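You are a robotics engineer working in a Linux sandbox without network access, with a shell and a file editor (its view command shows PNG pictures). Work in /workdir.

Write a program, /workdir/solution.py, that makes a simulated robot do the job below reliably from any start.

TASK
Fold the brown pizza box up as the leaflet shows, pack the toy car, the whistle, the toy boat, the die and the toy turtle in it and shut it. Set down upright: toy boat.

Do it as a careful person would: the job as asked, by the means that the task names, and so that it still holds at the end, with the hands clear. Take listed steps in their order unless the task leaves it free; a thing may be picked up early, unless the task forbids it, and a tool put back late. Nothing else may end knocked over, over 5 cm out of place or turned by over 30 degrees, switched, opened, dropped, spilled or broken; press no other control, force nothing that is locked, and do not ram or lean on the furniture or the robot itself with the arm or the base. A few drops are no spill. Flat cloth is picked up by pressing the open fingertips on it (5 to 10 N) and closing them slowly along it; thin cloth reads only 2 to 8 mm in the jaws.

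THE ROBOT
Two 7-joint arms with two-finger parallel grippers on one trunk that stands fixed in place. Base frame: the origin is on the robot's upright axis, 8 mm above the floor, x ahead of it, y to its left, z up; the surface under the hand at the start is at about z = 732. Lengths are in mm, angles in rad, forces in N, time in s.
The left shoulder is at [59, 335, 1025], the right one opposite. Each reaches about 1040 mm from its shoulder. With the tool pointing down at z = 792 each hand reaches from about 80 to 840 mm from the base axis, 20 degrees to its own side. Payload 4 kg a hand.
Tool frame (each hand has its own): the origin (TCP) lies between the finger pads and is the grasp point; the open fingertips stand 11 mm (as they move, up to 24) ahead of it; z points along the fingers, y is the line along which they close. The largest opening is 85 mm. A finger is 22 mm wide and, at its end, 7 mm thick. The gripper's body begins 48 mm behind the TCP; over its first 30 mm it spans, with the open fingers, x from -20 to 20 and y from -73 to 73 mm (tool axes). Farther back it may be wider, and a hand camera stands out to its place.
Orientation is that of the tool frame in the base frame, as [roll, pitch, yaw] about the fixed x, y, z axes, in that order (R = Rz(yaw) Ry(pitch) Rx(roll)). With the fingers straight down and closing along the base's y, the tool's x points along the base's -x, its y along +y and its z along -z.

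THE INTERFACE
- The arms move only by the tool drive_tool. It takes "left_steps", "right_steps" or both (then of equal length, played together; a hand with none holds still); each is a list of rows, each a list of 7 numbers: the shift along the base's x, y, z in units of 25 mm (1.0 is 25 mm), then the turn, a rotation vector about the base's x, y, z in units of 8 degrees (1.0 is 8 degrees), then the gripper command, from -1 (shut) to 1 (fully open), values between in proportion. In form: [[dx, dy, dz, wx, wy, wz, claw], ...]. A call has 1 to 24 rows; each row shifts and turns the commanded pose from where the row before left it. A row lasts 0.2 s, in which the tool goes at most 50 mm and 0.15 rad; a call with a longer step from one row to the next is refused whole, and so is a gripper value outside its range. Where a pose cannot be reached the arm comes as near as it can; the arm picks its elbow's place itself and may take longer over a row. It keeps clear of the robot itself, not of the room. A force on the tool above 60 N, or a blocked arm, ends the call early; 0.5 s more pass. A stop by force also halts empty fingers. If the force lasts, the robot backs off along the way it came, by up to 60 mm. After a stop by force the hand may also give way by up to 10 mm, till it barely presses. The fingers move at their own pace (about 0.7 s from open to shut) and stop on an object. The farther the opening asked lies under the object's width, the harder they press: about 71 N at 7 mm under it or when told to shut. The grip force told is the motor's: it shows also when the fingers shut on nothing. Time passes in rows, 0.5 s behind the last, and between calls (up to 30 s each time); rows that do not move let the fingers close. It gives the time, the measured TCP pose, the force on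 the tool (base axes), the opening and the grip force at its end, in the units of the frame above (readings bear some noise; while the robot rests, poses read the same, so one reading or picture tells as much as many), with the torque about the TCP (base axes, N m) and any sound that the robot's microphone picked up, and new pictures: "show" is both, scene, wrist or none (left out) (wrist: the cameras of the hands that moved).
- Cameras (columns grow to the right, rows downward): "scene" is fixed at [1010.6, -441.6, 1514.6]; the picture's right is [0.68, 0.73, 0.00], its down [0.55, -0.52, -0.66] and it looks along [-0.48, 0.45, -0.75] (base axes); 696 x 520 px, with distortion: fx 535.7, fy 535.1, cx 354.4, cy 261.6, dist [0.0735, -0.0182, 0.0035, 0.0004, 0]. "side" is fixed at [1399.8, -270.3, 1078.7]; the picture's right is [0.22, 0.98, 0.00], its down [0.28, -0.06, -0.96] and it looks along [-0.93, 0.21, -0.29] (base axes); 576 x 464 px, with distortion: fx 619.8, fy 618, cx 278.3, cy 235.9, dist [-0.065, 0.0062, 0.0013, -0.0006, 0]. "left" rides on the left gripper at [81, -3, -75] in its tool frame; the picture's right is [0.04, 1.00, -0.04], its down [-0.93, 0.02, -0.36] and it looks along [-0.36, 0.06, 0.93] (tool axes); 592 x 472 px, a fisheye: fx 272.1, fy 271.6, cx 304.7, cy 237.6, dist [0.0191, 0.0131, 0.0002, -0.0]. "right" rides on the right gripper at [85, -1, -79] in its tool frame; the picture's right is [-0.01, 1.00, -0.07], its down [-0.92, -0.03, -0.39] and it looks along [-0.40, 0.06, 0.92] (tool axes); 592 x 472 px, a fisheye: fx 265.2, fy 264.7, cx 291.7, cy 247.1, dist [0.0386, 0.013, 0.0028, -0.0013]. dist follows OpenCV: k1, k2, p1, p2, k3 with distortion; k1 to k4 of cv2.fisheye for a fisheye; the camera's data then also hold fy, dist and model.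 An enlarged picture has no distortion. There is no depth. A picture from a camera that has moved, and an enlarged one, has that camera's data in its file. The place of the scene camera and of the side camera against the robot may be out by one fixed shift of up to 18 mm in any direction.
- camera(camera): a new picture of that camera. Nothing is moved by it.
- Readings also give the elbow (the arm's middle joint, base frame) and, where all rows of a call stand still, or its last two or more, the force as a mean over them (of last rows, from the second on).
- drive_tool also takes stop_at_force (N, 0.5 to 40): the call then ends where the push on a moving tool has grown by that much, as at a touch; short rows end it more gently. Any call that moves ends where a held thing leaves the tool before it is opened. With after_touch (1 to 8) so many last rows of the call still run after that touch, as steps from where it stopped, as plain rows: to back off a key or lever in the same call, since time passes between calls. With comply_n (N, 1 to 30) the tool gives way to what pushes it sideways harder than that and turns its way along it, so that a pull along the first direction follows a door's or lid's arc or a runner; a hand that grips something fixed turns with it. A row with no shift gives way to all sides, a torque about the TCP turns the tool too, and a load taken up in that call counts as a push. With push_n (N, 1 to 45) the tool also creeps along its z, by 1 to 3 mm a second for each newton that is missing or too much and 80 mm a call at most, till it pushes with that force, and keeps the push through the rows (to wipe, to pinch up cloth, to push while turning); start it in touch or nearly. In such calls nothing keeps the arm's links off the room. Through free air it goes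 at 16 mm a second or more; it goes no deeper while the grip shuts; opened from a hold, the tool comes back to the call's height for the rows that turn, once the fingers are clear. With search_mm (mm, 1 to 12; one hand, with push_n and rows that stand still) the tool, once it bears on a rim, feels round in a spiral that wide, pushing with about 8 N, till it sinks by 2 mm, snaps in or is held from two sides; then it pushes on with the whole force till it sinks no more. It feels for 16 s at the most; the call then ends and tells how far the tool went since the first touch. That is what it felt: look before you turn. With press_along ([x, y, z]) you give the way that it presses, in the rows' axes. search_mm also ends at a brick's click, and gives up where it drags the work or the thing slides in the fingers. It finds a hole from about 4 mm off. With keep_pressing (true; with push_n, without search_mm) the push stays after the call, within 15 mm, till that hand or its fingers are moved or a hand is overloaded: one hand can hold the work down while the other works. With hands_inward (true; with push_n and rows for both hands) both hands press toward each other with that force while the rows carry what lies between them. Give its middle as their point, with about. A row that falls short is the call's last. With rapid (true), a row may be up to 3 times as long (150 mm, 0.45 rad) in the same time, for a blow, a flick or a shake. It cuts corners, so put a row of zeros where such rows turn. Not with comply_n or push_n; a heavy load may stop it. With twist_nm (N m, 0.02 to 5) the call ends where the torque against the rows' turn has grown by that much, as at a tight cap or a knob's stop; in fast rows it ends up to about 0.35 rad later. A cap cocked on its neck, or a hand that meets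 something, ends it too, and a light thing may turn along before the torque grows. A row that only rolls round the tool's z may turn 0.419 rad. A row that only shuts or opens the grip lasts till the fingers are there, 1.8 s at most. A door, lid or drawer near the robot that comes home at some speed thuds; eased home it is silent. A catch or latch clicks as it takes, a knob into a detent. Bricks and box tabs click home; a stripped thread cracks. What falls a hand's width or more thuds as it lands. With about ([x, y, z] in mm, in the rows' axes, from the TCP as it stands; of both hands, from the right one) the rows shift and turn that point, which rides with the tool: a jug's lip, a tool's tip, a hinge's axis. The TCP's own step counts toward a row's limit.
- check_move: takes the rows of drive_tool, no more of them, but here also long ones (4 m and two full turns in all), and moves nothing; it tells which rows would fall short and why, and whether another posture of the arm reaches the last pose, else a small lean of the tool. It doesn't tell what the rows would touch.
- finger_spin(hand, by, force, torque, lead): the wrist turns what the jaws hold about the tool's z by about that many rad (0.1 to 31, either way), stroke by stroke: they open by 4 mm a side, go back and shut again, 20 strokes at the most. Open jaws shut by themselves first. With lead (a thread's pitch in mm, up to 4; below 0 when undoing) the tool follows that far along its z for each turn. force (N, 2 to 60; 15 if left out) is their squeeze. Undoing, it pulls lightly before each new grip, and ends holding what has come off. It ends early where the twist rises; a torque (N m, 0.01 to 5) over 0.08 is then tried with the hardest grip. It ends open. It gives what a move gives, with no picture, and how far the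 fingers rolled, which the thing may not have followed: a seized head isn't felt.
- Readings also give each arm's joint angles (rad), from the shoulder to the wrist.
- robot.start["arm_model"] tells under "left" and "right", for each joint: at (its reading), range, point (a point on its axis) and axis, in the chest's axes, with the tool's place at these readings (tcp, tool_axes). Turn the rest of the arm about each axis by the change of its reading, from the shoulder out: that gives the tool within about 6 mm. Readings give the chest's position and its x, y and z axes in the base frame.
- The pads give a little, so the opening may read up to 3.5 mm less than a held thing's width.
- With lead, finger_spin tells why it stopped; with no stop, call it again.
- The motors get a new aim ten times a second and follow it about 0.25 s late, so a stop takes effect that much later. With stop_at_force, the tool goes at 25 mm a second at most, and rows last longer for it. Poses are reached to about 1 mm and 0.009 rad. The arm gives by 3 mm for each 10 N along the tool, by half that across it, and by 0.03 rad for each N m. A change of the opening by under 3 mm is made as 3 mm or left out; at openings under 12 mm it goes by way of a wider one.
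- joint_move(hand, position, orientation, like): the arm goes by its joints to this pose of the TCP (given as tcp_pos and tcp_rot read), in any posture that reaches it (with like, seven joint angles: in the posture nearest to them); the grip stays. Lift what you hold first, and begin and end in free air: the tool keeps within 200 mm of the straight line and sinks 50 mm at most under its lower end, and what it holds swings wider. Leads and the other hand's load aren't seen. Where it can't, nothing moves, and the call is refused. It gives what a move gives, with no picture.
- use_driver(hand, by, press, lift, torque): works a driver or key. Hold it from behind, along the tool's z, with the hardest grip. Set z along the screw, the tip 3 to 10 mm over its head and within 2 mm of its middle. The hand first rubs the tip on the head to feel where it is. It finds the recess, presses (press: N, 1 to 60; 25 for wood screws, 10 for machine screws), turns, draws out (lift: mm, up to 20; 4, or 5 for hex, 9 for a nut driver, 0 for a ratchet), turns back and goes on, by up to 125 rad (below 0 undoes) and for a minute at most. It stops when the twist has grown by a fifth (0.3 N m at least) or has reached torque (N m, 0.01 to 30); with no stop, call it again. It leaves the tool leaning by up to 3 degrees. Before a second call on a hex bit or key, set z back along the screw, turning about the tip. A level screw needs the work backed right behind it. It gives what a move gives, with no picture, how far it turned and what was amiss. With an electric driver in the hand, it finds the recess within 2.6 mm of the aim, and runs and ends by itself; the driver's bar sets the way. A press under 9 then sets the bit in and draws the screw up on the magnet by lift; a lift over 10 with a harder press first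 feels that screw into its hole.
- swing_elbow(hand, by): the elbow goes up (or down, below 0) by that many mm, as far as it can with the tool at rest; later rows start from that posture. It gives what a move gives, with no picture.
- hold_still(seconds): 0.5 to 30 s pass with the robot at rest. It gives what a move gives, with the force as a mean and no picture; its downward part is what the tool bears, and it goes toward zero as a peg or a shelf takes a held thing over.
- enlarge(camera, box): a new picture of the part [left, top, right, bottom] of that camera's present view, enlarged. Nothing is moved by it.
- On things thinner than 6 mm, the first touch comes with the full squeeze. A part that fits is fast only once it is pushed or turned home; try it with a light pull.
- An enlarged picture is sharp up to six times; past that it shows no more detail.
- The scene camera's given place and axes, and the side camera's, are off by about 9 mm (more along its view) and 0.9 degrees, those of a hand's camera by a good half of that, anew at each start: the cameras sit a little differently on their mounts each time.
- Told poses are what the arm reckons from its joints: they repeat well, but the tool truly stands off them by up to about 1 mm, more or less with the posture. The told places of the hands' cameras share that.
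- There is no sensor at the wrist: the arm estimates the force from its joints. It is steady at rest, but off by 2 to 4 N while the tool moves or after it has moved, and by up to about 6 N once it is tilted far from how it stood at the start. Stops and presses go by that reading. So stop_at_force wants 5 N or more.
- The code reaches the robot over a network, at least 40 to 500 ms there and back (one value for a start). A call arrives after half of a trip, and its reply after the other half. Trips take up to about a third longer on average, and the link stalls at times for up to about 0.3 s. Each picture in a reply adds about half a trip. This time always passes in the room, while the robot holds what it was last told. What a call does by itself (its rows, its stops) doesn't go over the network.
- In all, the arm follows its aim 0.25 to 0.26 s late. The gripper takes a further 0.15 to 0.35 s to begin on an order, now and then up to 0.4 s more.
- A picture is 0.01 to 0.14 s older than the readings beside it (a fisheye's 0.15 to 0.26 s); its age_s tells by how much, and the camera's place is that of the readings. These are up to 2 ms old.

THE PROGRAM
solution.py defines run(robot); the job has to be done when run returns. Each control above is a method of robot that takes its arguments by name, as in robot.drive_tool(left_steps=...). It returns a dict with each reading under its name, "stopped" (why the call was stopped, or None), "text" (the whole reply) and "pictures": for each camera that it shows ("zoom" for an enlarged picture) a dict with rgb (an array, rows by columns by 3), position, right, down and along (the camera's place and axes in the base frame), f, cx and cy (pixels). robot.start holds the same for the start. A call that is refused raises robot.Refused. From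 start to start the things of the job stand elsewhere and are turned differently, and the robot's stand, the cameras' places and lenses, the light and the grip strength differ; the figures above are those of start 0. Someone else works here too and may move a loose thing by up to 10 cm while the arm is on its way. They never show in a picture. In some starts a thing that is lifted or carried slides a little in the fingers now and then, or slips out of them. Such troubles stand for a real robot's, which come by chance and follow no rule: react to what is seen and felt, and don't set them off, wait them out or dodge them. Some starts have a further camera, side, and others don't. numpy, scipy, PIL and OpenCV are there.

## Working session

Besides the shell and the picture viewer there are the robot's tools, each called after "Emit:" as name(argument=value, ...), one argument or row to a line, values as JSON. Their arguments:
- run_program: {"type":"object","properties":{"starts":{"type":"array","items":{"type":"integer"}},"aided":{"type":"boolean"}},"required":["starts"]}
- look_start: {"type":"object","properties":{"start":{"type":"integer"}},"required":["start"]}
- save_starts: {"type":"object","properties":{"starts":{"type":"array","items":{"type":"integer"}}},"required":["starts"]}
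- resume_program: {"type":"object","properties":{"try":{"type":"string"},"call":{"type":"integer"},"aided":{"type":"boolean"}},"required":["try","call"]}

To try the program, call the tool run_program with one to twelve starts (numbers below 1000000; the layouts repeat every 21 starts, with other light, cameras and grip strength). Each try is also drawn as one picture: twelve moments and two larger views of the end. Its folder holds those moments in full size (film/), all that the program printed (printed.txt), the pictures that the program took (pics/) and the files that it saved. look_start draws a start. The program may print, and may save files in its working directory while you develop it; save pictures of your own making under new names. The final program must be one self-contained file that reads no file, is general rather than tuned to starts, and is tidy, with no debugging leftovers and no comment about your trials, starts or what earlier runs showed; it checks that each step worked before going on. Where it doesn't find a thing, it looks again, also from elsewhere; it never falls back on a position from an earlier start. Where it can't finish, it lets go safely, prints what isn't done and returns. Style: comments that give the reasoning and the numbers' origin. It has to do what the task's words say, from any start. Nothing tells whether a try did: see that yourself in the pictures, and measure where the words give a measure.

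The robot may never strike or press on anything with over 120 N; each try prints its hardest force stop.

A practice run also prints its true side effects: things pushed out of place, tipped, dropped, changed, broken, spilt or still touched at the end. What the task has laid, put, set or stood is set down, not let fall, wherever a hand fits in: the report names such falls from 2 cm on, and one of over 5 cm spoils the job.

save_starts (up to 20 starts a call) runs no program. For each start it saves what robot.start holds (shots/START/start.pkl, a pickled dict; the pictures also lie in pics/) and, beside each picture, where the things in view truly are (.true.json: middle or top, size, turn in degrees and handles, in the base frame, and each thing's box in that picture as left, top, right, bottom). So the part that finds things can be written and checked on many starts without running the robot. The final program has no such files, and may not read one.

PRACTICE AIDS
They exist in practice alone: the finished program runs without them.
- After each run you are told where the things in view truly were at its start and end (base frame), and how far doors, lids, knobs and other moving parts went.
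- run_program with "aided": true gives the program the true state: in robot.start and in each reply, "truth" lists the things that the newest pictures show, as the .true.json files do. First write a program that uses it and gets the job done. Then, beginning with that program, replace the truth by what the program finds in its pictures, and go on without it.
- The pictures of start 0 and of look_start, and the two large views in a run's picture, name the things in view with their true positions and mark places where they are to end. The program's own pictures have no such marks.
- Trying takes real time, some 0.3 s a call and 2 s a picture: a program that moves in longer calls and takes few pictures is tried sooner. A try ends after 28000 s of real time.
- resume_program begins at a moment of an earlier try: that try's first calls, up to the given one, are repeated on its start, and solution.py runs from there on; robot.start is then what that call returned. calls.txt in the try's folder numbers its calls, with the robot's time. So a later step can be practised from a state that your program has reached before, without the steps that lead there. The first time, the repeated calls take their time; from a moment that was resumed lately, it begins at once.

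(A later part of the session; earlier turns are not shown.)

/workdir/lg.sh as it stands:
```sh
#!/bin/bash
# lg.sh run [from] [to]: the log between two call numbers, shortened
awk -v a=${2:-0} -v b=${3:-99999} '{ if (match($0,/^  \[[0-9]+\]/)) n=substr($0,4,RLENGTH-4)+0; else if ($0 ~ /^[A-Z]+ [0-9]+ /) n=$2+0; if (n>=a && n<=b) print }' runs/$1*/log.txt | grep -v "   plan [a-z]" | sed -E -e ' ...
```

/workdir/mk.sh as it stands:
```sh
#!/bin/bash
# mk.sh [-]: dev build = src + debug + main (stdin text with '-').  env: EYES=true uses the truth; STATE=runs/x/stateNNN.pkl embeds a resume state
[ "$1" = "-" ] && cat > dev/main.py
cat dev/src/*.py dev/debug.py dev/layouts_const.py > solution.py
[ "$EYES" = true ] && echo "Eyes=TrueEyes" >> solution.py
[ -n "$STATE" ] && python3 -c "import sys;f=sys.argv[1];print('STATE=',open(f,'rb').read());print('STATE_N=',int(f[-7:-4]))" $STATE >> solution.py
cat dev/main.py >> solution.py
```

View /workdir/runs/075_start5250/film.png

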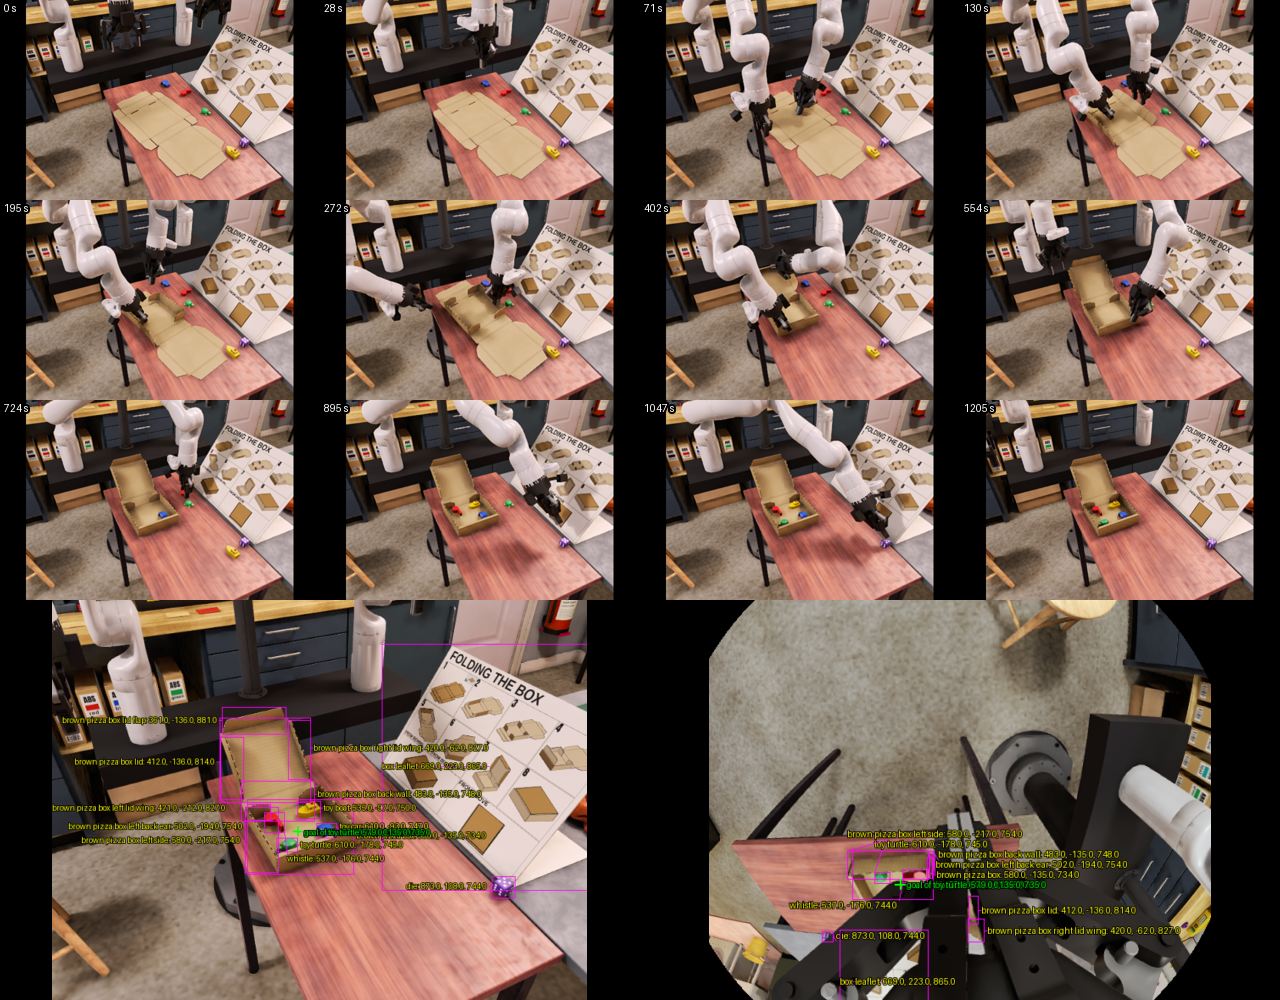

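```bash
cd /workdir; ls runs/075_start5250/pics | grep png | awk -F_ '$1>=380' | tr '\n' ' ' | cut -c1-3000; echo; sed -n '420,685p' runs/075_start5250/calls.txt | awk '{printf "%s:%d%s ", $1, $2, substr($4,1,1)}'
```

```text
380_left.png 381_right.png 388_zoom.png 389_left.png 390_right.png 396_zoom.png 397_left.png 398_right.png 400_zoom.png 401_left.png 402_right.png 404_zoom.png 405_left.png 406_right.png 411_zoom.png 412_left.png 413_right.png 421_zoom.png 422_left.png 423_right.png 429_zoom.png 430_left.png 431_right.png 433_zoom.png 434_left.png 435_right.png 437_zoom.png 438_left.png 439_right.png 445_zoom.png 446_left.png 447_right.png 454_zoom.png 455_left.png 456_right.png 462_zoom.png 463_left.png 464_right.png 466_zoom.png 467_left.png 468_right.png 470_zoom.png 471_left.png 472_right.png 474_zoom.png 475_left.png 476_right.png 486_zoom.png 487_left.png 488_right.png 490_zoom.png 491_left.png 492_right.png 494_zoom.png 495_left.png 496_right.png 506_zoom.png 507_left.png 508_right.png 511_zoom.png 512_left.png 513_right.png 515_zoom.png 516_left.png 517_right.png 527_zoom.png 528_left.png 529_right.png 531_zoom.png 532_left.png 533_right.png 535_zoom.png 536_left.png 537_right.png 548_zoom.png 549_left.png 550_right.png 552_zoom.png 553_left.png 554_right.png 556_zoom.png 557_left.png 558_right.png 569_zoom.png 570_left.png 571_right.png 573_zoom.png 574_left.png 575_right.png 577_zoom.png 578_left.png 579_right.png 589_zoom.png 590_left.png 591_right.png 596_zoom.png 597_left.png 598_right.png 605_zoom.png 606_left.png 607_right.png 613_zoom.png 614_left.png 615_right.png 617_zoom.png 618_left.png 619_right.png 623_zoom.png 624_left.png 625_right.png 627_zoom.png 628_left.png 629_right.png 631_zoom.png 632_left.png 633_right.png 635_zoom.png 636_left.png 637_right.png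 648_zoom.png 649_left.png 650_right.png 652_zoom.png 653_left.png 654_right.png 656_zoom.png 657_left.png 658_right.png 668_zoom.png 669_left.png 670_right.png 672_zoom.png 673_left.png 674_right.png 676_zoom.png 677_left.png 678_right.png 687_zoom.png 688_left.png 689_right.png 691_zoom.png 692_left.png 693_right.png 695_zoom.png 696_left.png 697_right.png 706_zoom.png 707_left.png 708_right.png 710_zoom.png 711_left.png 712_right.png 714_zoom.png 715_left.png 716_right.png 725_zoom.png 726_left.png 727_right.png 729_zoom.png 730_left.png 731_right.png 733_zoom.png 734_left.png 735_right.png 

420:787c 421:788h 422:789e 423:789c 424:789c 425:791h 426:791e 427:791c 428:792c 429:794d 430:798d 431:800d 432:805d 433:806d 434:812d 435:812d 436:814h 437:814e 438:814c 439:815c 440:816h 441:817e 442:817c 443:817c 444:819h 445:819e 446:820c 447:820c 448:822d 449:829d 450:830d 451:832d 452:838d 453:839d 454:845d 455:846d 456:847h 457:847e 458:847c 459:848c 460:850h 461:850e 462:850c 463:851c 464:852h 465:852e 466:853c 467:853c 468:856d 469:862d 470:863d 471:865d 472:870d 473:871d 474:878d 475:879d 476:880h 477:880e 478:880c 479:881c 480:883h 481:883e 482:883c 483:884c 484:885h 485:885e 486:886c 487:886c 488:888d 489:895d 490:896d 491:897d 492:902d 493:903d 494:909d 495:911d 496:912h 497:912e 498:913c 499:913c 500:915h 501:915e 502:916c 503:916c 504:918h 505:918e 506:918c 507:919c 508:921d 509:927d 510:928d 511:929d 512:934d 513:935d 514:941d 515:942d 516:943h 517:943e 518:944c 519:944c 520:946h 521:946e 522:947c 523:947c 524:949h 525:949e 526:949c 527:950c 528:952d 529:958d 530:959d 531:960d 532:965d 533:966d 534:972d 535:973d 536:974h 537:974e 538:975c 539:975c 540:977d 541:982d 542:987d 543:988h 544:988e 545:989c 546:989c 547:993d 548:995d 549:997d 550:1001d 551:1002h 552:1003e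 553:1003c 554:1003c 555:1005d 556:1007d 557:1009d 558:1011d 559:1013h 560:1013e 561:1013c 562:1014c 563:1015h 564:1016e 565:1016c 566:1016c 567:1018d 568:1024d 569:1025h 570:1025e 571:1026c 572:1026c 573:1028h 574:1028e 575:1029c 576:1029c 577:1033h 578:1033e 579:1033c 580:1034c 581:1035h 582:1035e 583:1036c 584:1036c 585:1038d 586:1044d 587:1045d 588:1046d 589:1051d 590:1052d 591:1059d 592:1060d 593:1061h 594:1061e 595:1062c 596:1062c 597:1064h 598:1064e 599:1065c 600:1065c 601:1067h 602:1067e 603:1067c 604:1068c 605:1069d 606:1076d 607:1077d 608:1079d 609:1085d 610:1086d 611:1092d 612:1093d 613:1094h 614:1095e 615:1095c 616:1095c 617:1097h 618:1097e 619:1098c 620:1098c 621:1100h 622:1100e 623:1101c 624:1101c 625:1103d 626:1109d 627:1111d 628:1116d 629:1117d 630:1122d 631:1123h 632:1124e 633:1124c 634:1124c 635:1126h 636:1127e 637:1127c 638:1127c 639:1129h 640:1129e 641:1130c 642:1130c 643:1132d 644:1138d 645:1139d 646:1141d 647:1143d 648:1144d 649:1149d 650:1150h 651:1150e 652:1151c 653:1151c 654:1153h 655:1153e 656:1153c 657:1154c 658:1155h 659:1156e 660:1156c 661:1156c 662:1158d 663:1164d 664:1166d 665:1171d 666:1172d 667:1177d 668:1178h 669:1178e 670:1179c 671:1179c 672:1181h 673:1181e 674:1181c 675:1182c 676:1183h 677:1184e 678:1184c 679:1184c 680:1186d 681:1192d 682:1194d 683:1199d 684:1200d 685:1205d 
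```

```bash
cd /workdir && python3 - <<'E'
import cv2,numpy as np
d='runs/075_start5250/pics/'
names=['433_zoom','437_zoom','439_right','466_zoom','470_zoom','474_zoom','476_right','486_zoom','488_right','496_right','506_zoom','508_right']
ims=[]
for n in names:
    im=cv2.resize(cv2.imread(d+n+'.png'),(400,320)); cv2.putText(im,n,(5,20),0,0.6,(0,255,255),2); ims.append(im)
cv2.imwrite('/tmp/m5250.png',np.vstack([np.hstack(ims[i:i+4]) for i in range(0,12,4)]))
E
```

```text
(no output)
```

View /tmp/m5250.png

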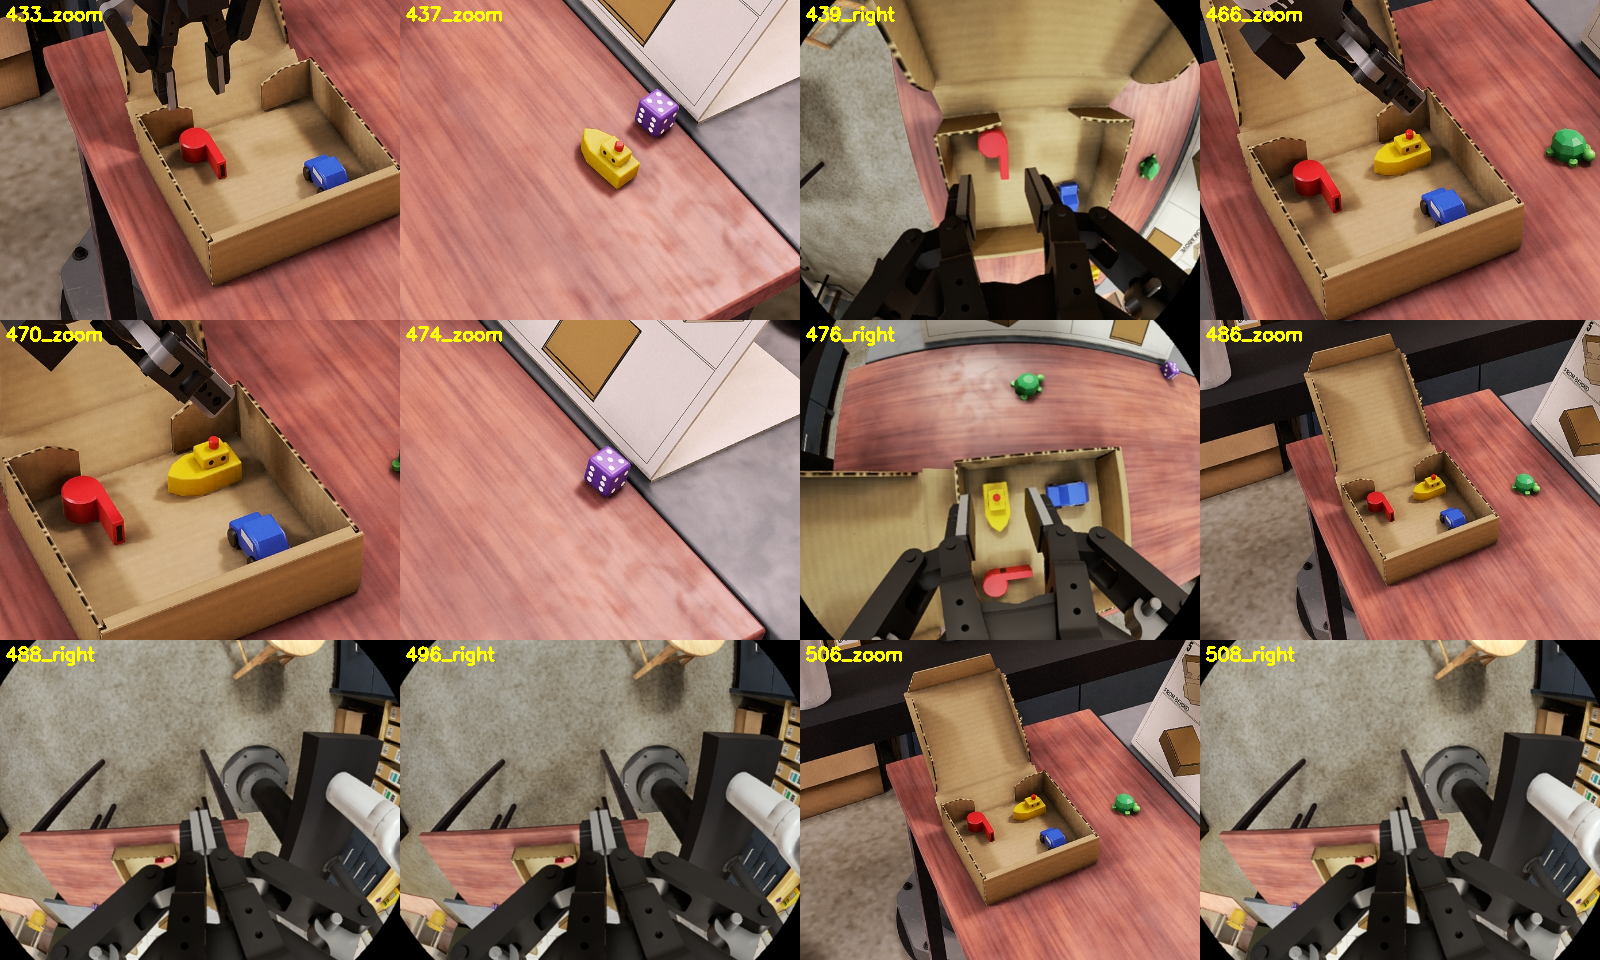

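```bash
cd /workdir && sed -n 140,660p solution.py
```

```text
    """Where the box stands and how far each crease is folded (0 is flat)."""

    def __init__(self, origin, yaw, folds=None):
        self.origin, self.yaw = np.array(origin, float), yaw
        self.axes = turn(Z, yaw)
        self.x, self.y = self.axes[:, 0], self.axes[:, 1]
        self.folds = dict(folds or dict.fromkeys(PANELS, 0.0))

    def __call__(self, x, y, z):
        return self.origin + self.axes @ (x, y, z)

    def local(self, point):
        return (point - self.origin) @ self.axes

    def shift_to(self, other):
        """How far the walls have to move, at most, to stand like the other box's."""
        return np.linalg.norm(other.origin - self.origin) + HALF * np.linalg.norm(other.x - self.x)

    def over_base(self, point):
        return abs(self.local(point)[:2]).max() < HALF

    def floor_under(self, point):
        return vec(*point[:2], self.origin[2] + CARD * self.over_base(point))

    def frames(self):
        """For each panel, the turn and shift that take it from the flat blank into the room."""
        frames = {'base': (self.axes, self.origin)}
        for name, (parent, crease, out, _) in PANELS.items():
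            if parent:
                axes, shift = frames[parent]
                fold, pivot = turn(np.cross(out, Z), self.folds[name]), crease + CARD / 2 * Z
                frames[name] = axes @ fold, shift + axes @ (pivot - fold @ pivot)
        return frames

    def blocks(self):
        blocks = []
        for name, (axes, shift) in self.frames().items():
            low, high = np.min(PANELS[name][3], axis=0), np.max(PANELS[name][3], axis=0)
            blocks.append((shift + axes @ vec(*(low + high), CARD) / 2, axes,
                           vec(*(high - low), CARD) / 2))
        return blocks


def oblong(x0, x1, y0, y1, *heights):
    return list(itertools.product((x0, x1), (y0, y1), heights))


def disc(x, y, radius, *heights):
    return [(x + radius * c, y + radius * s, z) for c, s in map(cos_sin, range(0, 360, 30)) for z in heights]


# Each toy in the task's order: its length, width and height, good to some percent; two weighted
# sums of red, green and blue that are both positive only for its hue; and its coloured parts.
TOYS = {
    'toy car': ((48, 28, 22), ((0, -1, 1), (-1.6, 1.3, 0.3)),
                [oblong(-24, 24, -11.5, 11.5, 4, 13) + oblong(-14, 6, -10, 10, 22)]),
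    'whistle': ((51, 25, 18), ((1, -1.7, 0.7), (1, 0.5, -1.5)),
                [disc(-13, 0, 12.5, 0, 18), oblong(-13, 25.5, 5.5, 12.5, 1, 17)]),
    'toy boat': ((49, 25, 28), ((-1.3, 2.3, -1), (2, -1, -1)),
                 [oblong(-24.5, 0, -12.5, 12.5, 3, 12) + disc(8, 0, 12.5, 3, 12) + [(24.5, 0, 12)],
                  oblong(-18, 2, -8, 8, 12, 21)]),
    'die': ((24, 24, 24), ((-0.4, -0.9, 1.3), (2, -1.7, -0.3)), [oblong(-11.5, 11.5, -11.5, 11.5, 1, 23)]),
    'toy turtle': ((44, 30, 20), ((-1, 1, 0), (0, 1, -1)),
                   [disc(-5, 0, 15, 4, 10) + disc(-5, 0, 7, 20), disc(16, 0, 5.5, 5, 11)]
                   + [disc(x, y, 4, 1, 5) for x in (7, -16) for y in (11.5, -11.5)]),
}


class Toy:
    """A toy at rest. After a fall it may lie rolled over, by quarter turns about its length."""

    def __init__(self, name, foot, yaw, roll=0):
        self.name, self.foot, self.yaw, self.roll = name, foot, yaw, roll
        self.axes, self.size = turn(Z, yaw) @ turn(X, roll), abs(turn(X, roll)) @ TOYS[name][0]
        self.middle = foot + Z * self.size[2] / 2
        self.capsized = name == 'toy boat' and roll != 0

    def parts(self):
        size, _, parts = TOYS[self.name]
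        return [self.middle + (part - Z * size[2] / 2) @ self.axes.T for part in parts]

    def half_extent(self, yaw):
        """How far it reaches from its middle, along x and y of axes turned by the yaw."""
        return (abs(turn(Z, self.yaw - yaw)) @ self.size)[:2] / 2

    def shift_to(self, other):
        """How far off a finger aimed at this toy would meet the other. Its ends count alike."""
        alike = 4 if self.name == 'die' else 2
        return (np.linalg.norm(other.foot - self.foot) + abs(wrapped(alike * (other.yaw - self.yaw))) / alike / 4
                + 5 * (other.axes[:, 2] @ self.axes[:, 2] < 0.5))

    def gripped(self, axes):
        """The toy once pads with these tool axes have turned it square to them."""
        return Toy(self.name, self.foot, self.yaw + wrapped(4 * (heading(axes[:, 1]) - self.yaw)) / 4, self.roll)

    def carried(self, grip, pose):
        """The toy once a hand that took it in the one pose has set it down in the other."""
        about = pose[1] @ grip[1].T
        axes, middle = about @ self.axes, pose[0] + about @ (self.middle - grip[0])
        roll = 90 * round(heading((axes[2, 2], axes[2, 1])) / 90)
        return Toy(self.name, middle + self.foot - self.middle, heading(axes[:, 0]), roll)

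    def block(self):
        return self.middle, turn(Z, self.yaw), self.size / 2


def leaflet_block(foot, yaw):
    """The leaflet, 420 by 306, leans back on a stand at 60 degrees from the middle of its foot."""
    axes = turn(Z, yaw) @ turn(X, 60)
    return foot + 153 * axes[:, 1], axes, vec(210, 153, 0)


# ---------------------------------------------------------------------------------------
# The arms. A pose is (point between the fingertips, tool axes, opening).

DOWN = np.diag([-1.0, 1, -1])   # the tool's axes with the fingers straight down

# Balls that cover gripper, camera and wrist (tool x, y, z, radius), and balls that cover
# the arm (weights of shoulder, elbow and wrist, radius).
HAND_BALLS = vec((0, 40, -55, 32), (0, -40, -55, 32), (0, 0, -95, 46), (0, 0, -145, 48),
                 (0, 0, -195, 48), (0, 0, -250, 55), (-50, 0, -135, 36), (85, 0, -85, 28),
                 (55, 25, -150, 28), (55, -25, -150, 28))
ARM_BALLS = vec((0, 0, 1, 62), (0, .2, .8, 52), (0, .4, .6, 48), (0, .6, .4, 50),
                (0, .8, .2, 55), (.25, .75, 0, 60), (.5, .5, 0, 55), (0, 1, 0, 72))
RADII = np.r_[HAND_BALLS[:, 3], ARM_BALLS[:, 3]]
WRIST = 309   # from the TCP back to the middle of the wrist

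# A route's margin is its least gap in mm, or its least way to a joint's limit in 0.01 rad.
# The arm model is good to about 6 mm; more than 20 is not worth searching for.
LEAST_MARGIN, GOOD_MARGIN = 4, 20


def tip_ahead(opening):
    """How far the fingertips stand ahead of the TCP: they swing on links 57 mm long."""
    return np.sqrt(57.15 ** 2 - (opening / 2 - 5.3) ** 2) - 32.8


def upright(camera):
    """Tool axes with the fingers down and the camera on the given side."""
    return np.stack([camera, np.cross(camera, Z), -Z], axis=1)


def leaned(axes, way, degrees):
    """These tool axes with the hand's body leaned over that way."""
    return turn(np.cross(Z, way), degrees) @ axes


def coming_from(back, camera):
    """Tool axes with the hand's body that way from the tips, and the camera near that side."""
    x = unit(camera - back * (camera @ back))
    return np.stack([x, np.cross(x, back), -back], axis=1)


def tilt_and_yaw(axes):
    normal = np.cross(axes[:, 2], Z)
    sine = np.linalg.norm(normal)
    tilt = normal / max(sine, 1e-9) * np.arctan2(sine, -axes[2, 2])
    level = Rotation.from_rotvec(-tilt).as_matrix() @ axes @ DOWN
    return tilt, heading(level[:, 0])


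def shifted(pose, shift):
    return pose[0] + shift, pose[1], pose[2]


def opened(pose, opening):
    return pose[0], pose[1], opening


def rows_along(start, way, step=40, turn_step=0.14, long_way=False):
    """Cut a way into rows of (TCP, axes, opening). Tilt and yaw are blended apart, so a hand
    that turns round never leans more than at either end."""
    rows = []
    for (tip0, axes0, gap0), (tip1, axes1, gap1) in zip([start] + way, way):
        (tilt0, yaw0), (tilt1, yaw1) = tilt_and_yaw(axes0), tilt_and_yaw(axes1)
        spin = wrapped(yaw1 - yaw0)
        if long_way and abs(spin) > 1:
            spin -= 360 * np.sign(spin)
        angle = (1.05 * np.hypot(np.linalg.norm(tilt1 - tilt0), np.radians(spin))
                 + 0.3 * np.linalg.norm(np.cross(tilt0, tilt1)))
        count = int(max(1, np.ceil(np.linalg.norm(tip1 - tip0) / step - 1e-6),
                        np.ceil(angle / turn_step)))
        for part in np.arange(1, count + 1) / count:
            axes = (Rotation.from_rotvec(tilt0 + (tilt1 - tilt0) * part).as_matrix()
                    @ turn(Z, yaw0 + spin * part) @ DOWN)
            gap = gap0 + (gap1 - gap0) * part
            rows.append((tip0 + (tip1 - tip0) * part - axes[:, 2] * tip_ahead(gap), axes, gap))
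    return rows


def finger_points(opening):
    """Points along the gripper's edges, in the tool frame. The pads are 38 long, 22 wide and
    7.5 thick; behind them the links spread to the gripper's body."""
    back = np.arange(0, 105, 8)
    wide = np.interp(back, (38, 48), (11, 19))
    outer = opening / 2 + np.interp(back, (32, 48, 72, 100), (7.5, 22, 48 - opening / 4, 63 - opening / 2.6))
    return np.vstack([np.stack([x * wide, y * across, tip_ahead(opening) - back], axis=1)
                      for x in (1, -1) for y in (1, -1)
                      for across in (outer, np.full(len(back), opening / 2))])


class Chain:
    """One arm's joints, to try a route out before the arm goes along it."""

    def __init__(self, model, chest, chest_axes):
        to_base = np.array(chest_axes)
        self.rest, self.limits = np.array(model['at']), np.array(model['range'])
        self.points = model['point'] @ to_base + chest
        self.spins = np.array([unit(axis) for axis in model['axis'] @ to_base])
        self.crosses = [np.cross(np.eye(3), spin) for spin in self.spins]
        self.tcp, self.tool = model['tcp'] @ to_base + chest, (model['tool_axes'] @ to_base).T
        self.shoulder = self.points[1]

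    def forward(self, joints):
        """TCP, tool axes, and each joint's point and axis."""
        axes, shift = np.eye(3), np.zeros(3)
        points, spins = np.empty((7, 3)), np.empty((7, 3))
        for i, (angle, cross) in enumerate(zip(joints - self.rest, self.crosses)):
            points[i], spins[i] = axes @ self.points[i] + shift, axes @ self.spins[i]
            axes = axes + axes @ (np.sin(angle) * cross + (1 - np.cos(angle)) * cross @ cross)
            shift = points[i] - axes @ self.points[i]
        return axes @ self.tcp + shift, axes @ self.tool, points, spins

    def step(self, joints, tcp, tool):
        """The joints after a row, and their margin. The robot moves them as little as it can."""
        for _ in range(3):
            at, axes, points, spins = self.forward(joints)
            jacobian = np.vstack([np.cross(spins, at - points).T / 1000, spins.T])
            miss = np.r_[(tcp - at) / 1000, Rotation.from_matrix(tool @ axes.T).as_rotvec()]
            joints = joints + jacobian.T @ np.linalg.solve(
                jacobian @ jacobian.T + 1e-4 * np.eye(6), miss)
            if np.linalg.norm(miss) < 0.01:
                break
        if np.linalg.norm(miss[:3]) > 0.02:
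            return joints, -100
        return joints, 100 * min(min(joints - self.limits[:, 0]), min(self.limits[:, 1] - joints))

    def swing(self, joints, third):
        """Postures, 0.35 rad apart, that swing the elbow round with the tool at rest till the
        third joint reads so much. None if a limit is in the way."""
        tcp, tool = self.forward(joints)[:2]
        postures = [joints]
        for _ in range(80):
            if abs(joints[2] - third) < 0.03:
                return postures[1:] + ([] if joints is postures[-1] else [joints])
            push = np.clip(2 * (third - joints[2]), -0.3, 0.3)
            joints, margin = self.step(joints + push * np.eye(7)[2], tcp, tool)
            if margin < 3:
                break
            if abs(joints - postures[-1]).max() > 0.35:
                postures.append(joints)
        return None

    def balls(self, joints):
        tcp, tool, points, _ = self.forward(joints)
        return np.vstack([tcp + HAND_BALLS[:, :3] @ tool.T, ARM_BALLS[:, :3] @ points[[1, 3, 5]]])


class Arms:
    """Moves the hands. Rows count from the commanded pose, which lies deeper than the measured
    one while a hand presses, so that pose is kept here."""

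    def __init__(self, robot):
        self.robot, self.reading, self.clicks = robot, robot.start, 0
        self.chains = {hand: Chain(robot.start['arm_model'][hand], robot.start['chest position'],
                                   robot.start['chest axes']) for hand in HANDS}
        self.told = {hand: (*self.measured(hand), min(85, self.opening(hand))) for hand in HANDS}
        self.leaflet, self.knocked = None, False
        self.left_needs = None   # a y that the right elbow is to stay right of, for the left arm's sake

    def take(self, reply):
        self.reading = reply
        self.clicks += sum(line.count('click') for line in reply['text'].split('\n')
                           if line.startswith('heard'))

    def measured(self, hand):
        return (vec(*self.reading[hand + '_tcp_pos']),
                Rotation.from_euler('xyz', self.reading[hand + '_tcp_rot']).as_matrix())

    def opening(self, hand):
        return self.reading[hand + '_opening']

    def joints(self, hand):
        return vec(*self.reading[hand + '_joint angles'])

    def force(self, hand):
        return vec(*self.reading[hand + '_contact_force'])

    def tip(self, hand):
        tcp, axes = self.measured(hand)
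        return tcp + axes[:, 2] * tip_ahead(self.opening(hand))

    def pose(self, hand):
        tcp, axes, opening = self.told[hand]
        return tcp + axes[:, 2] * tip_ahead(opening), axes, opening

    def balls(self, hand):
        return self.chains[hand].balls(self.joints(hand))

    def wait(self, seconds):
        self.take(self.robot.hold_still(seconds=seconds))

    def steps(self, hand, rows, carrying=False):
        """Rows as drive_tool wants them, none longer than it allows. A hand that carries is told
        to shut, whatever opening its poses have."""
        steps = []
        for tcp, axes, opening in rows:
            was_at, was_turned, _ = self.told[hand]
            shift, spin = tcp - was_at, Rotation.from_matrix(axes @ was_turned.T).as_rotvec()
            shift = shift / max(1, np.linalg.norm(shift) / 49.5)
            spin = spin / max(1, np.linalg.norm(spin) / 0.148)
            steps.append(np.r_[shift / 25, np.degrees(spin) / 8,
                               -1 if carrying else np.clip(opening / 42.5 - 1, -1, 1)].tolist())
            self.told[hand] = (was_at + shift, Rotation.from_rotvec(spin).as_matrix() @ was_turned,
                               opening)
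        return steps

    def play(self, hand, rows, carrying=False, **feel):
        """Go through the rows. Returns whether a touch that was asked for ended them."""
        other, press = OTHER[hand], None
        while rows:
            steps = {hand + '_steps': self.steps(hand, rows[:24], carrying)}
            if press:
                steps[other + '_steps'] = self.steps(other, [press] * len(rows[:24]))
            self.take(self.robot.drive_tool(**steps, **feel))
            why, text = self.reading['stopped'], self.reading['text']
            if 'out of reach' in text or 'leant' in text:
                why = 'it cannot get there'
            if not why:
                rows, press = rows[24:], None
                continue
            # Any stop takes both hands' commanded poses back to where they are.
            press = self.told[other]
            self.told = {h: (*self.measured(h), self.told[h][2]) for h in HANDS}
            if feel and 'force' in why:
                return True
            self.knocked |= 'left the tool' not in why
            if carrying or 'left the tool' not in why:
                raise Failed(f'the {hand} hand was stopped: {why}')
            # Card that was only pushed has left the fingers: go on, with the other's press.
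            rows = rows[max(1, int(re.search(r'row (\d+)', text).group(1)) - 1):]
        return False

    def follow(self, hand, way, step=40, **how):
        return self.play(hand, rows_along(self.pose(hand), list(way), step), **how)

    def shift(self, hand, shift, step=40, **how):
        return self.follow(hand, [shifted(self.pose(hand), shift)], step, **how)

    def grip(self, hand, opening):
        """Move the fingers with their tips staying level, and give the opening they get to."""
        self.follow(hand, [opened(self.pose(hand), opening)] * 2)
        return self.opening(hand)

    def change_posture(self, hand, joints):
        tcp, axes, _ = self.told[hand]
        self.take(self.robot.joint_move(hand=hand, position=tcp.tolist(), like=joints.tolist(),
                                        orientation=Rotation.from_matrix(axes).as_euler('xyz').tolist()))

    def unwind(self, hand):
        """Shoulder or wrist may have got bent backwards and turned half round, and would soon meet
        a limit. Undoing that hardly moves the hand for the shoulder, and swings it out and up for
        the wrist. Gives whether there was anything to undo."""
        joints = self.joints(hand)
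        if abs(joints[0]) > 1.7:
            wound = vec(joints[2], 2 * joints[1], joints[2], 0, 0, 0, 0)
        elif abs(joints[4]) > 1.7 and joints[5] < 0:
            wound = vec(0, 0, 0, 0, np.pi * np.sign(joints[4]), 2 * joints[5], 0)
        else:
            return False
        for part in np.linspace(1 / 9, 1, 9):
            self.told[hand] = *self.chains[hand].forward(joints - part * wound)[:2], self.told[hand][2]
            self.change_posture(hand, joints - part * wound)
        return True

    def hand_margin(self, hand, rows, things, carrying=False):
        """The part of the margin that needs no joints. Arm straight and arm folded, the wrist
        is 735 and 243 from the shoulder. Things on the table are known better than the arm's
        shape, so a gap to them counts 2.5 times. Likewise the fingers may go some 20 nearer to the
        leaflet's foot than to its top. A toy that is carried reaches 26 from the tips."""
        margin = GOOD_MARGIN
        for tcp, axes, opening in rows:
            reach = np.linalg.norm(tcp - WRIST * axes[:, 2] - self.chains[hand].shoulder)
            balls, radii = tcp + HAND_BALLS[:, :3] @ axes.T, HAND_BALLS[:, 3]
            fingers = tcp + finger_points(opening) @ axes.T
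            margin = min(margin, 735 - reach, reach - 243, *(self.leaflet.distance(balls) - radii),
                         self.leaflet.distance(fingers).min() - (tcp[2] - self.leaflet.middles[0, 2]) / 12)
            if things:
                margin = min(margin, 2.5 * things.distance(fingers).min(),
                             2.5 * (things.distance(balls) - radii)[2:].min())
            if carrying:
                margin = min(margin, 2.5 * (things.distance(tcp[None] + 24 * axes[:, 2])[0] - 26))
            if margin < LEAST_MARGIN:
                break
        return margin

    def fits(self, hand, poses, things):
        rows = [(tip - axes[:, 2] * tip_ahead(opening), axes, opening) for tip, axes, opening in poses]
        return self.hand_margin(hand, rows, None) > 15 and self.hand_margin(hand, rows, things) > 7

    def arm_margin(self, hand, joints, rows, floor):
        """The margin of the joints, to the other arm and to the leaflet. The elbow is kept above
        the shoulder, where there is no furniture. Gives up under the floor."""
        chain, others, margin = self.chains[hand], self.balls(OTHER[hand]), GOOD_MARGIN
        for tcp, axes, _ in rows:
            joints, to_limit = chain.step(joints, tcp, axes)
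            balls = chain.balls(joints)
            apart = np.linalg.norm(balls[:, None] - others, axis=2) - RADII - RADII[:, None]
            margin = min(margin, to_limit, apart.min(), *(self.leaflet.distance(balls) - RADII),
                         (balls[-1, 2] - chain.shoulder[2] - 25) / 4)
            if margin < floor:
                break
        # For what comes next, the elbow had better not end up hanging over towards the other
        # arm, nor the forearm twisted far round.
        inwards = unit(np.cross(Z, balls[len(HAND_BALLS)] - chain.shoulder)) * (1 if hand == 'right' else -1)
        hanging, twisted = ((balls[-1] - chain.shoulder) @ inwards - 50) / 40, 6 * (abs(joints[4]) - 1.6)
        if hand == 'right' and self.left_needs is not None:
            hanging = max(hanging, (balls[-1, 1] - self.left_needs) / 3)
        unhandy = max(0, hanging) + max(0, twisted)
        return min(margin, GOOD_MARGIN - min(unhandy, 13 + unhandy / 30))   # that alone rules no route out

    def travels(self, hand, goal, things, carrying):
        """For either way of turning, the best of a straight way to the goal and some that rise at
        their ends, as (rows, margin, cost). A toy is carried as low as can be."""
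        ends = self.pose(hand), goal
        low = min(tip[2] for tip, _, _ in ends)
        for long_way in (False, True):
            found = []
            for rises in ((15, 15) if carrying else (), (50, 50), (110, 110), (180, 180), (150, 50), (50, 150)):
                way = [shifted(end, Z * max(0, low + rise - end[0][2])) for end, rise in zip(ends, rises)]
                rows = rows_along(ends[0], way + [goal], long_way=long_way)
                margin = self.hand_margin(hand, rows, things, carrying)
                found.append((rows, margin, 2 * long_way + sum(rises) / 200))
                if margin >= GOOD_MARGIN:
                    break
            yield max(found, key=lambda travel: travel[1] - travel[2])

    def prepare(self, hand, routes, things, touching=True, carrying=False):
        """Choose among routes, each a list of legs, each a list of poses; go to the first pose of
        the best and return its legs. Earlier routes are preferred. The way there keeps clear of
        the things, and so does a route that is not meant to touch them."""
        chain, joints = self.chains[hand], self.joints(hand)
        swings = [[]] + list(filter(None, (chain.swing(joints, j) for j in (0, .4, -.4, .8, -.8))))
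        best, best_score, rank = None, -np.inf, -1
        for legs in routes:
            first, *rest = itertools.chain(*legs)
            work = rows_along(first, [first] + rest, 60 if touching else 15, 0.25)
            work_margin = self.hand_margin(hand, work, None if touching else things)
            if work_margin < LEAST_MARGIN:
                continue
            rank += 1
            dislike = 3 * np.sqrt(rank)
            if GOOD_MARGIN - dislike <= best_score:
                break
            if work_margin - dislike <= best_score:
                continue
            for (rows, travel_margin, cost), (k, swing) in itertools.product(
                    self.travels(hand, first, things, carrying), enumerate(swings)):
                cost += dislike + k / 3
                floor, margin = max(LEAST_MARGIN, best_score + cost), min(work_margin, travel_margin)
                if margin > floor:
                    margin = min(margin, self.arm_margin(hand, ([joints] + swing)[-1], rows + work, floor))
                if margin > floor:
                    best, best_score = (legs, rows, swing), margin - cost
        if not best:
            raise NoWay(f'the {hand} hand has no clear way')
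        legs, rows, swing = best
        for posture in swing:
            self.change_posture(hand, posture)
        self.play(hand, rows, carrying)
        return legs


# ---------------------------------------------------------------------------------------
# The eyes.

def outline_samples(outline, spacing=6):
    """Points along an outline that runs anticlockwise, and its direction at each."""
    points, ways = [], []
    for a, b in zip(outline, outline[1:] + outline[:1]):
        a, b = vec(*a, CARD / 2), vec(*b, CARD / 2)
        count = int(np.linalg.norm(b - a) / spacing)
        points += [a + (b - a) * (k + 0.5) / count for k in range(count)]
        ways += [unit(b - a)] * count
    return np.array(points), np.array(ways)


SAMPLES = {name: outline_samples(panel[3]) for name, panel in PANELS.items()}
OWNERS = np.repeat(np.arange(len(PANELS)), [len(points) for points, _ in SAMPLES.values()])
FOREIGN = np.arange(len(PANELS))[:, None] != OWNERS   # for each panel, the other panels' points


def box_edges(frames, eye=None):
    """The outlines of those faces that look towards the eye: points, and directions that run
    anticlockwise as seen from there. With no eye, the outlines in the card's middle."""
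    points, ways = [], []
    for name, (axes, shift) in frames.items():
        facing = 0 if eye is None else np.sign((eye - shift) @ axes[:, 2] - CARD / 2)
        points.append((SAMPLES[name][0] + facing * CARD / 2 * Z) @ axes.T + shift)
        ways.append((facing or 1) * SAMPLES[name][1] @ axes.T)
    return np.vstack(points), np.vstack(ways)


def box_normals(frames):
    return np.array([axes[:, 2] for axes, _ in frames.values()])[OWNERS]


def free_edges(box):
    """Which outline points are edges: cuts and folded creases, where no card goes straight on."""
    frames, blocks = box.frames(), Blocks(box.blocks())
    points, ways = box_edges(frames)
    beyond = blocks.local(points + 4 * np.cross(ways, box_normals(frames)))
    return ~((abs(beyond) < blocks.halves[:, None]).all(axis=2) & FOREIGN).any(axis=0)


class Picture:
    """A picture with its camera. The camera's mount holds how far it truly sits off its told
    place: a shift and a rotation vector in degrees, both in its own axes."""

    def __init__(self, camera, data, arms, mounts):
        self.camera, self.data, self.mounts = camera, data, mounts
```

```bash
cd /workdir && echo "SNAP=('drag_clear',)" | ./mk.sh - && python3 -c "import solution" && grep -n "die" runs/071_start3003/log.txt | cut -c1-160 | head; W=150 ./lg.sh 071_start3003 0 | grep -A14 "TOYS.* die\[8" | tail -22; cat fk.sh; sed -n 1,60p dev/fake.py | cut -c1-220
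```

```text
13:CAL 16 26s cpu6 [ 590.8 -121.6  741.7] -78.8 ag80.0  car[410.  26.] 180 stle[520.  71.] 76 boat[870.  26.] 188 die[862.  90.] 0 rtle[664.  74.] 28 s0.80 
24:CAL 23 44s cpu4 [ 590.8 -121.7  732.3] -78.5 ag78.0  car[409.  24.] 188 stle[520.  69.] 76 boat[869.  28.] 188 die[862.  92.] 0 rtle[664.  74.] 24 s0.78 
25:TOYS 27 50s cpu2   car[410.  24.] 188 stle[520.  70.] 76 boat[869.  28.] 184 die[859.  90.] 96 rtle[664.  74.] 24 s0.80 
43:TOYS 55 92s cpu1   car[410.  24.] 188 stle[518.  71.] 72 boat[869.  28.] 184 die[858.  90.] 100 rtle[663.  73.] 20 s0.85 MISSING ['toy car'] 
141:TOYS 192 283s cpu2   car[408.  24.] 180 stle[520.  70.] 76 boat[869.  28.] 184 die[858.  90.] 100 rtle[662.  74.] 28 s0.83 
278:TOYS 397 616s cpu0  die[859.  89.] 96 s0.92 
281:   plan grasp die right inf score 20 cpu 0
287:RETRY pack_toy ('die',) the right hand has no clear way pack_toy:2022 > take_toy:2002
293:TOYS 413 643s cpu0  die[860.  85.] 96 s0.91 
294:   packed die [229.4 296.9]
 [405] hover<park r [-329. 136.9 250.1] err [-0.1 0.6 0.1] F [0.9 -2.6 0.1] g 0.0 
LOOK 409 641s cpu1 [583.3 -131.1 732.3] 90.1 ag[61.] ba=41 
TOYS 413 643s cpu0 die[860. 85.] 96 s0.91 
 packed die [229.4 296.9]
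TOYS 417 645s cpu0 die[860. 85.] 96 s0.91 
 [418] hover<park l [360.9 183.2 319.7] err [0.7 0.3 -0.3] F [1. -0. 0.9] g 0.0 
 [420] take_toy<pack_toy r [205.2 -264.8 77.5] err [0.3 0.3 0.4] F [3.3 0.1 0.7] g 49.6 
TOYS 424 655s cpu1 die[860. 86.] 100 s0.79 
 [425] take_toy<pack_toy r [220. -280.1 14.4] err [-0.1 0.6 -0.2] F [0.8 0.1 0.7] g 49.6 
 [426] pinch<take_toy r [220.3 -281.7 15.4] err [0.2 -1. 3.8] F [1.5 0.7 2.5] g 25.6 
 [427] take_toy<pack_toy r [205. -264.7 77.1] err [0.1 0.5 -0. ] F [0.9 -0.6 0.9] g 25.6 
 [428] carry<pack_toy r [10. 9. 81.3] err [-0.4 0.5 0.4] F [1.9 -0.8 0.2] g 25.6 
LOOK 432 667s cpu1 [583.1 -131. 732.3] 90.1 ag[59.] ba=42 
 [433] pack_toy<pack r [10.5 8.2 30.3] err [0.2 -0. -0.6] F [1.1 -1.9 -0.2] g 25.6 
 [434] pack_toy<pack r [10.4 7.9 18.8] err [0.1 -0.3 -0.1] F [1.9 -2. 0.1] g 25.6 
 [435] pack_toy<pack r [10. 8.2 19.1] err [-0.2 -0.1 0.2] F [1.9 -2.3 -0.1] g 34.8 
 [436] pack_toy<pack r [9.6 8.5 80.7] err [-0.7 0.3 -0.2] F [0.9 -0.3 0.9] g 34.8 
LOOK 440 675s cpu1 [583.1 -131. 732.3] 90.2 ag[61.] ba=42 
TOYS 444 677s cpu1 die[571. -116.] 160 s0.72 
 packed die [30.3 20.1]
TOYS 448 680s cpu1 rtle[663. 74.] 24 s0.83 
 [449] hover<park l [360.9 182.3 319.7] err [0.3 0.4 -0.3] F [0.7 -0.3 1.5] g 0.0 
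#!/bin/bash
# fk.sh ids: kinematic stand-in; prints only stops, retries (counted) and low scores
cd /workdir; export OMP_NUM_THREADS=1; cp dev/main.py /tmp/main.keep; : > dev/main.py; EYES=true ./mk.sh; cp solution.py /tmp/fakecode.py; cp /tmp/main.keep dev/main.py; ./mk.sh
CODE=/tmp/fakecode.py python3 dev/fake.py "$@" > /tmp/fk.txt
for i in ${@:-$(seq 0 20)}; do L=/tmp/fake$i/log.txt; r=$(grep RETRY $L | sed -E "s/RETRY //; s/ [a-z_]+:[0-9]+.*//; s/it did not come out right/stopover/; s/pack_toy//; s/[(),']//g; s/toy //" | uniq -c | tr -s ' \n' ' '); [ -n "$r" ] && echo -n "$i$(grep -q STOPPED $L && echo ' STOP'):$r| "; done; echo; grep -E "^[0-9]" /tmp/fk.txt | grep -v " ok" | cut -c1-200
"""kinematic stand-in: python3 dev/fake.py [-v] starts...  runs solution.py without physics"""
import sys,pickle,runpy,os,traceback,copy,numpy as np
from scipy.spatial.transform import Rotation as Rot
sys.path.insert(0,'/workdir/dev')
import lib3
CODE=open(os.environ.get('CODE','/workdir/solution.py')).read()
class Fake:
    class Refused(Exception): pass
    def __init__(s,i):
        import json
        s.start=pickle.load(open(f'/workdir/shots/{i}/start.pkl','rb')); T={}
        for j,c in [(j,c) for j in ((i+21)%42,i) for c in ('scene','side','left','right')]:
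            f=f'/workdir/shots/{j}/pics/000_{c}.true.json'
            if os.path.exists(f): T.update({t['name']:t for t in json.load(open(f))['things']})
        T.setdefault('box leaflet',dict(name='box leaflet',centre=[600,165,870],yaw=0))
        s.start['truth']=list(T.values()); s.d=dict(s.start); s.calls=0; s.held=0
        s.ch={h:lib3.Chain(s.start['arm_model'][h],s.d['chest position'],s.d['chest axes']) for h in lib3.HANDS}
    def reply(s,t,text=''):
        s.calls+=1; s.d.update(clock=s.d['clock']+t+0.3,text=text,stopped=None); return dict(s.d)
    def drive_tool(s,left_steps=None,right_steps=None,**kw):
        text=''
        for h,rows in (('left',left_steps),('right',right_steps)):
            if not rows: continue
            n=len(rows); assert n<=24
            p=np.array(s.d[h+'_tcp_pos']); R=lib3.rpy(s.d[h+'_tcp_rot']); q=np.array(s.d[h+'_joint angles'])
            for r in np.array(rows):
                assert np.linalg.norm(r[:3])<=2.0001 and np.linalg.norm(r[3:6])*np.radians(8)<=0.1501,r
                p=p+25*r[:3]; R=Rot.from_rotvec(r[3:6]*np.radians(8)).as_matrix()@R
                q,m=s.ch[h].step(q,p,R)
                if m<0: text='out of reach'
            s.d.update({h+'_tcp_pos':p.tolist(),h+'_tcp_rot':Rot.from_matrix(R).as_euler('xyz').tolist(),h+'_joint angles':q.tolist(),h+'_opening':(r[6]+1)*42.5 or s.held})
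            if r[6]>-1: s.held=0
        for h in lib3.HANDS: s.d[h+'_contact_force']=[0,0,30]
        r=s.reply(0.2*n+0.5,text)
        if kw.get('stop_at_force',99)<10: r['stopped']='force'
        return r
    def joint_move(s,hand,position,orientation,like):
        s.d.update({hand+'_joint angles':like,hand+'_tcp_pos':position,hand+'_tcp_rot':orientation}); return s.reply(0.7)
    def hold_still(s,seconds): return s.reply(seconds)
    def camera(s,camera): return s.reply(0)
    def enlarge(s,camera,box): return s.reply(0)
def one(i):
    os.makedirs(f'/tmp/fake{i}',exist_ok=True); os.chdir(f'/tmp/fake{i}'); open('log.txt','w').close(); r=Fake(i%100); err='ok'
    try:
        ns={'print':lambda *a:open('log.txt','a').write('why STOPPED\n')}; exec(compile(CODE,'solution.py','exec'),ns); ns['SEED']=i*(i>99)
        def pinch(self,hand,lo,hi,what,pose=None):
            w=pose and pose[2]; self.arms.follow(hand,[pose],carrying=True) if pose else self.arms.grip(hand,0)
            self.arms.clicks+=2
            if hi>30: self.arms.reading[hand+'_opening']=r.held=w
        ns['Job'].pinch=pinch; ns['run'](r)
    except Exception as e:
        tb=traceback.extract_tb(e.__traceback__); err=repr(e)+' '+' > '.join(f'{f.name}:{f.lineno}' for f in tb[3:] if f.name not in('prepare','start','play'))
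    L=[l.strip() for l in open('log.txt') if ' plan' in l]; err+=''.join(['\n    '+l.strip() for l in open('log.txt') if l.strip().startswith(('RETRY','why'))][:3])
    import re
    low=[' '.join(l.split()[1:5]).replace(' score','') for l in L if 'FAILED' in l or float(re.search(r'score (\S+)',l).group(1))<9]
    cpu=sum(float(l.split()[-1]) for l in L if 'cpu' in l)
    return f"{i} {r.d['clock']:.0f}s {r.calls} calls cpu {cpu:.0f} {err} | {'; '.join(low)}"+('\n'+'\n'.join(L) if '-v' in sys.argv else '')
if __name__=='__main__':
    from multiprocessing import Pool
    S=[int(a) for a in sys.argv[1:] if a[0]!='-'] or range(21)
```

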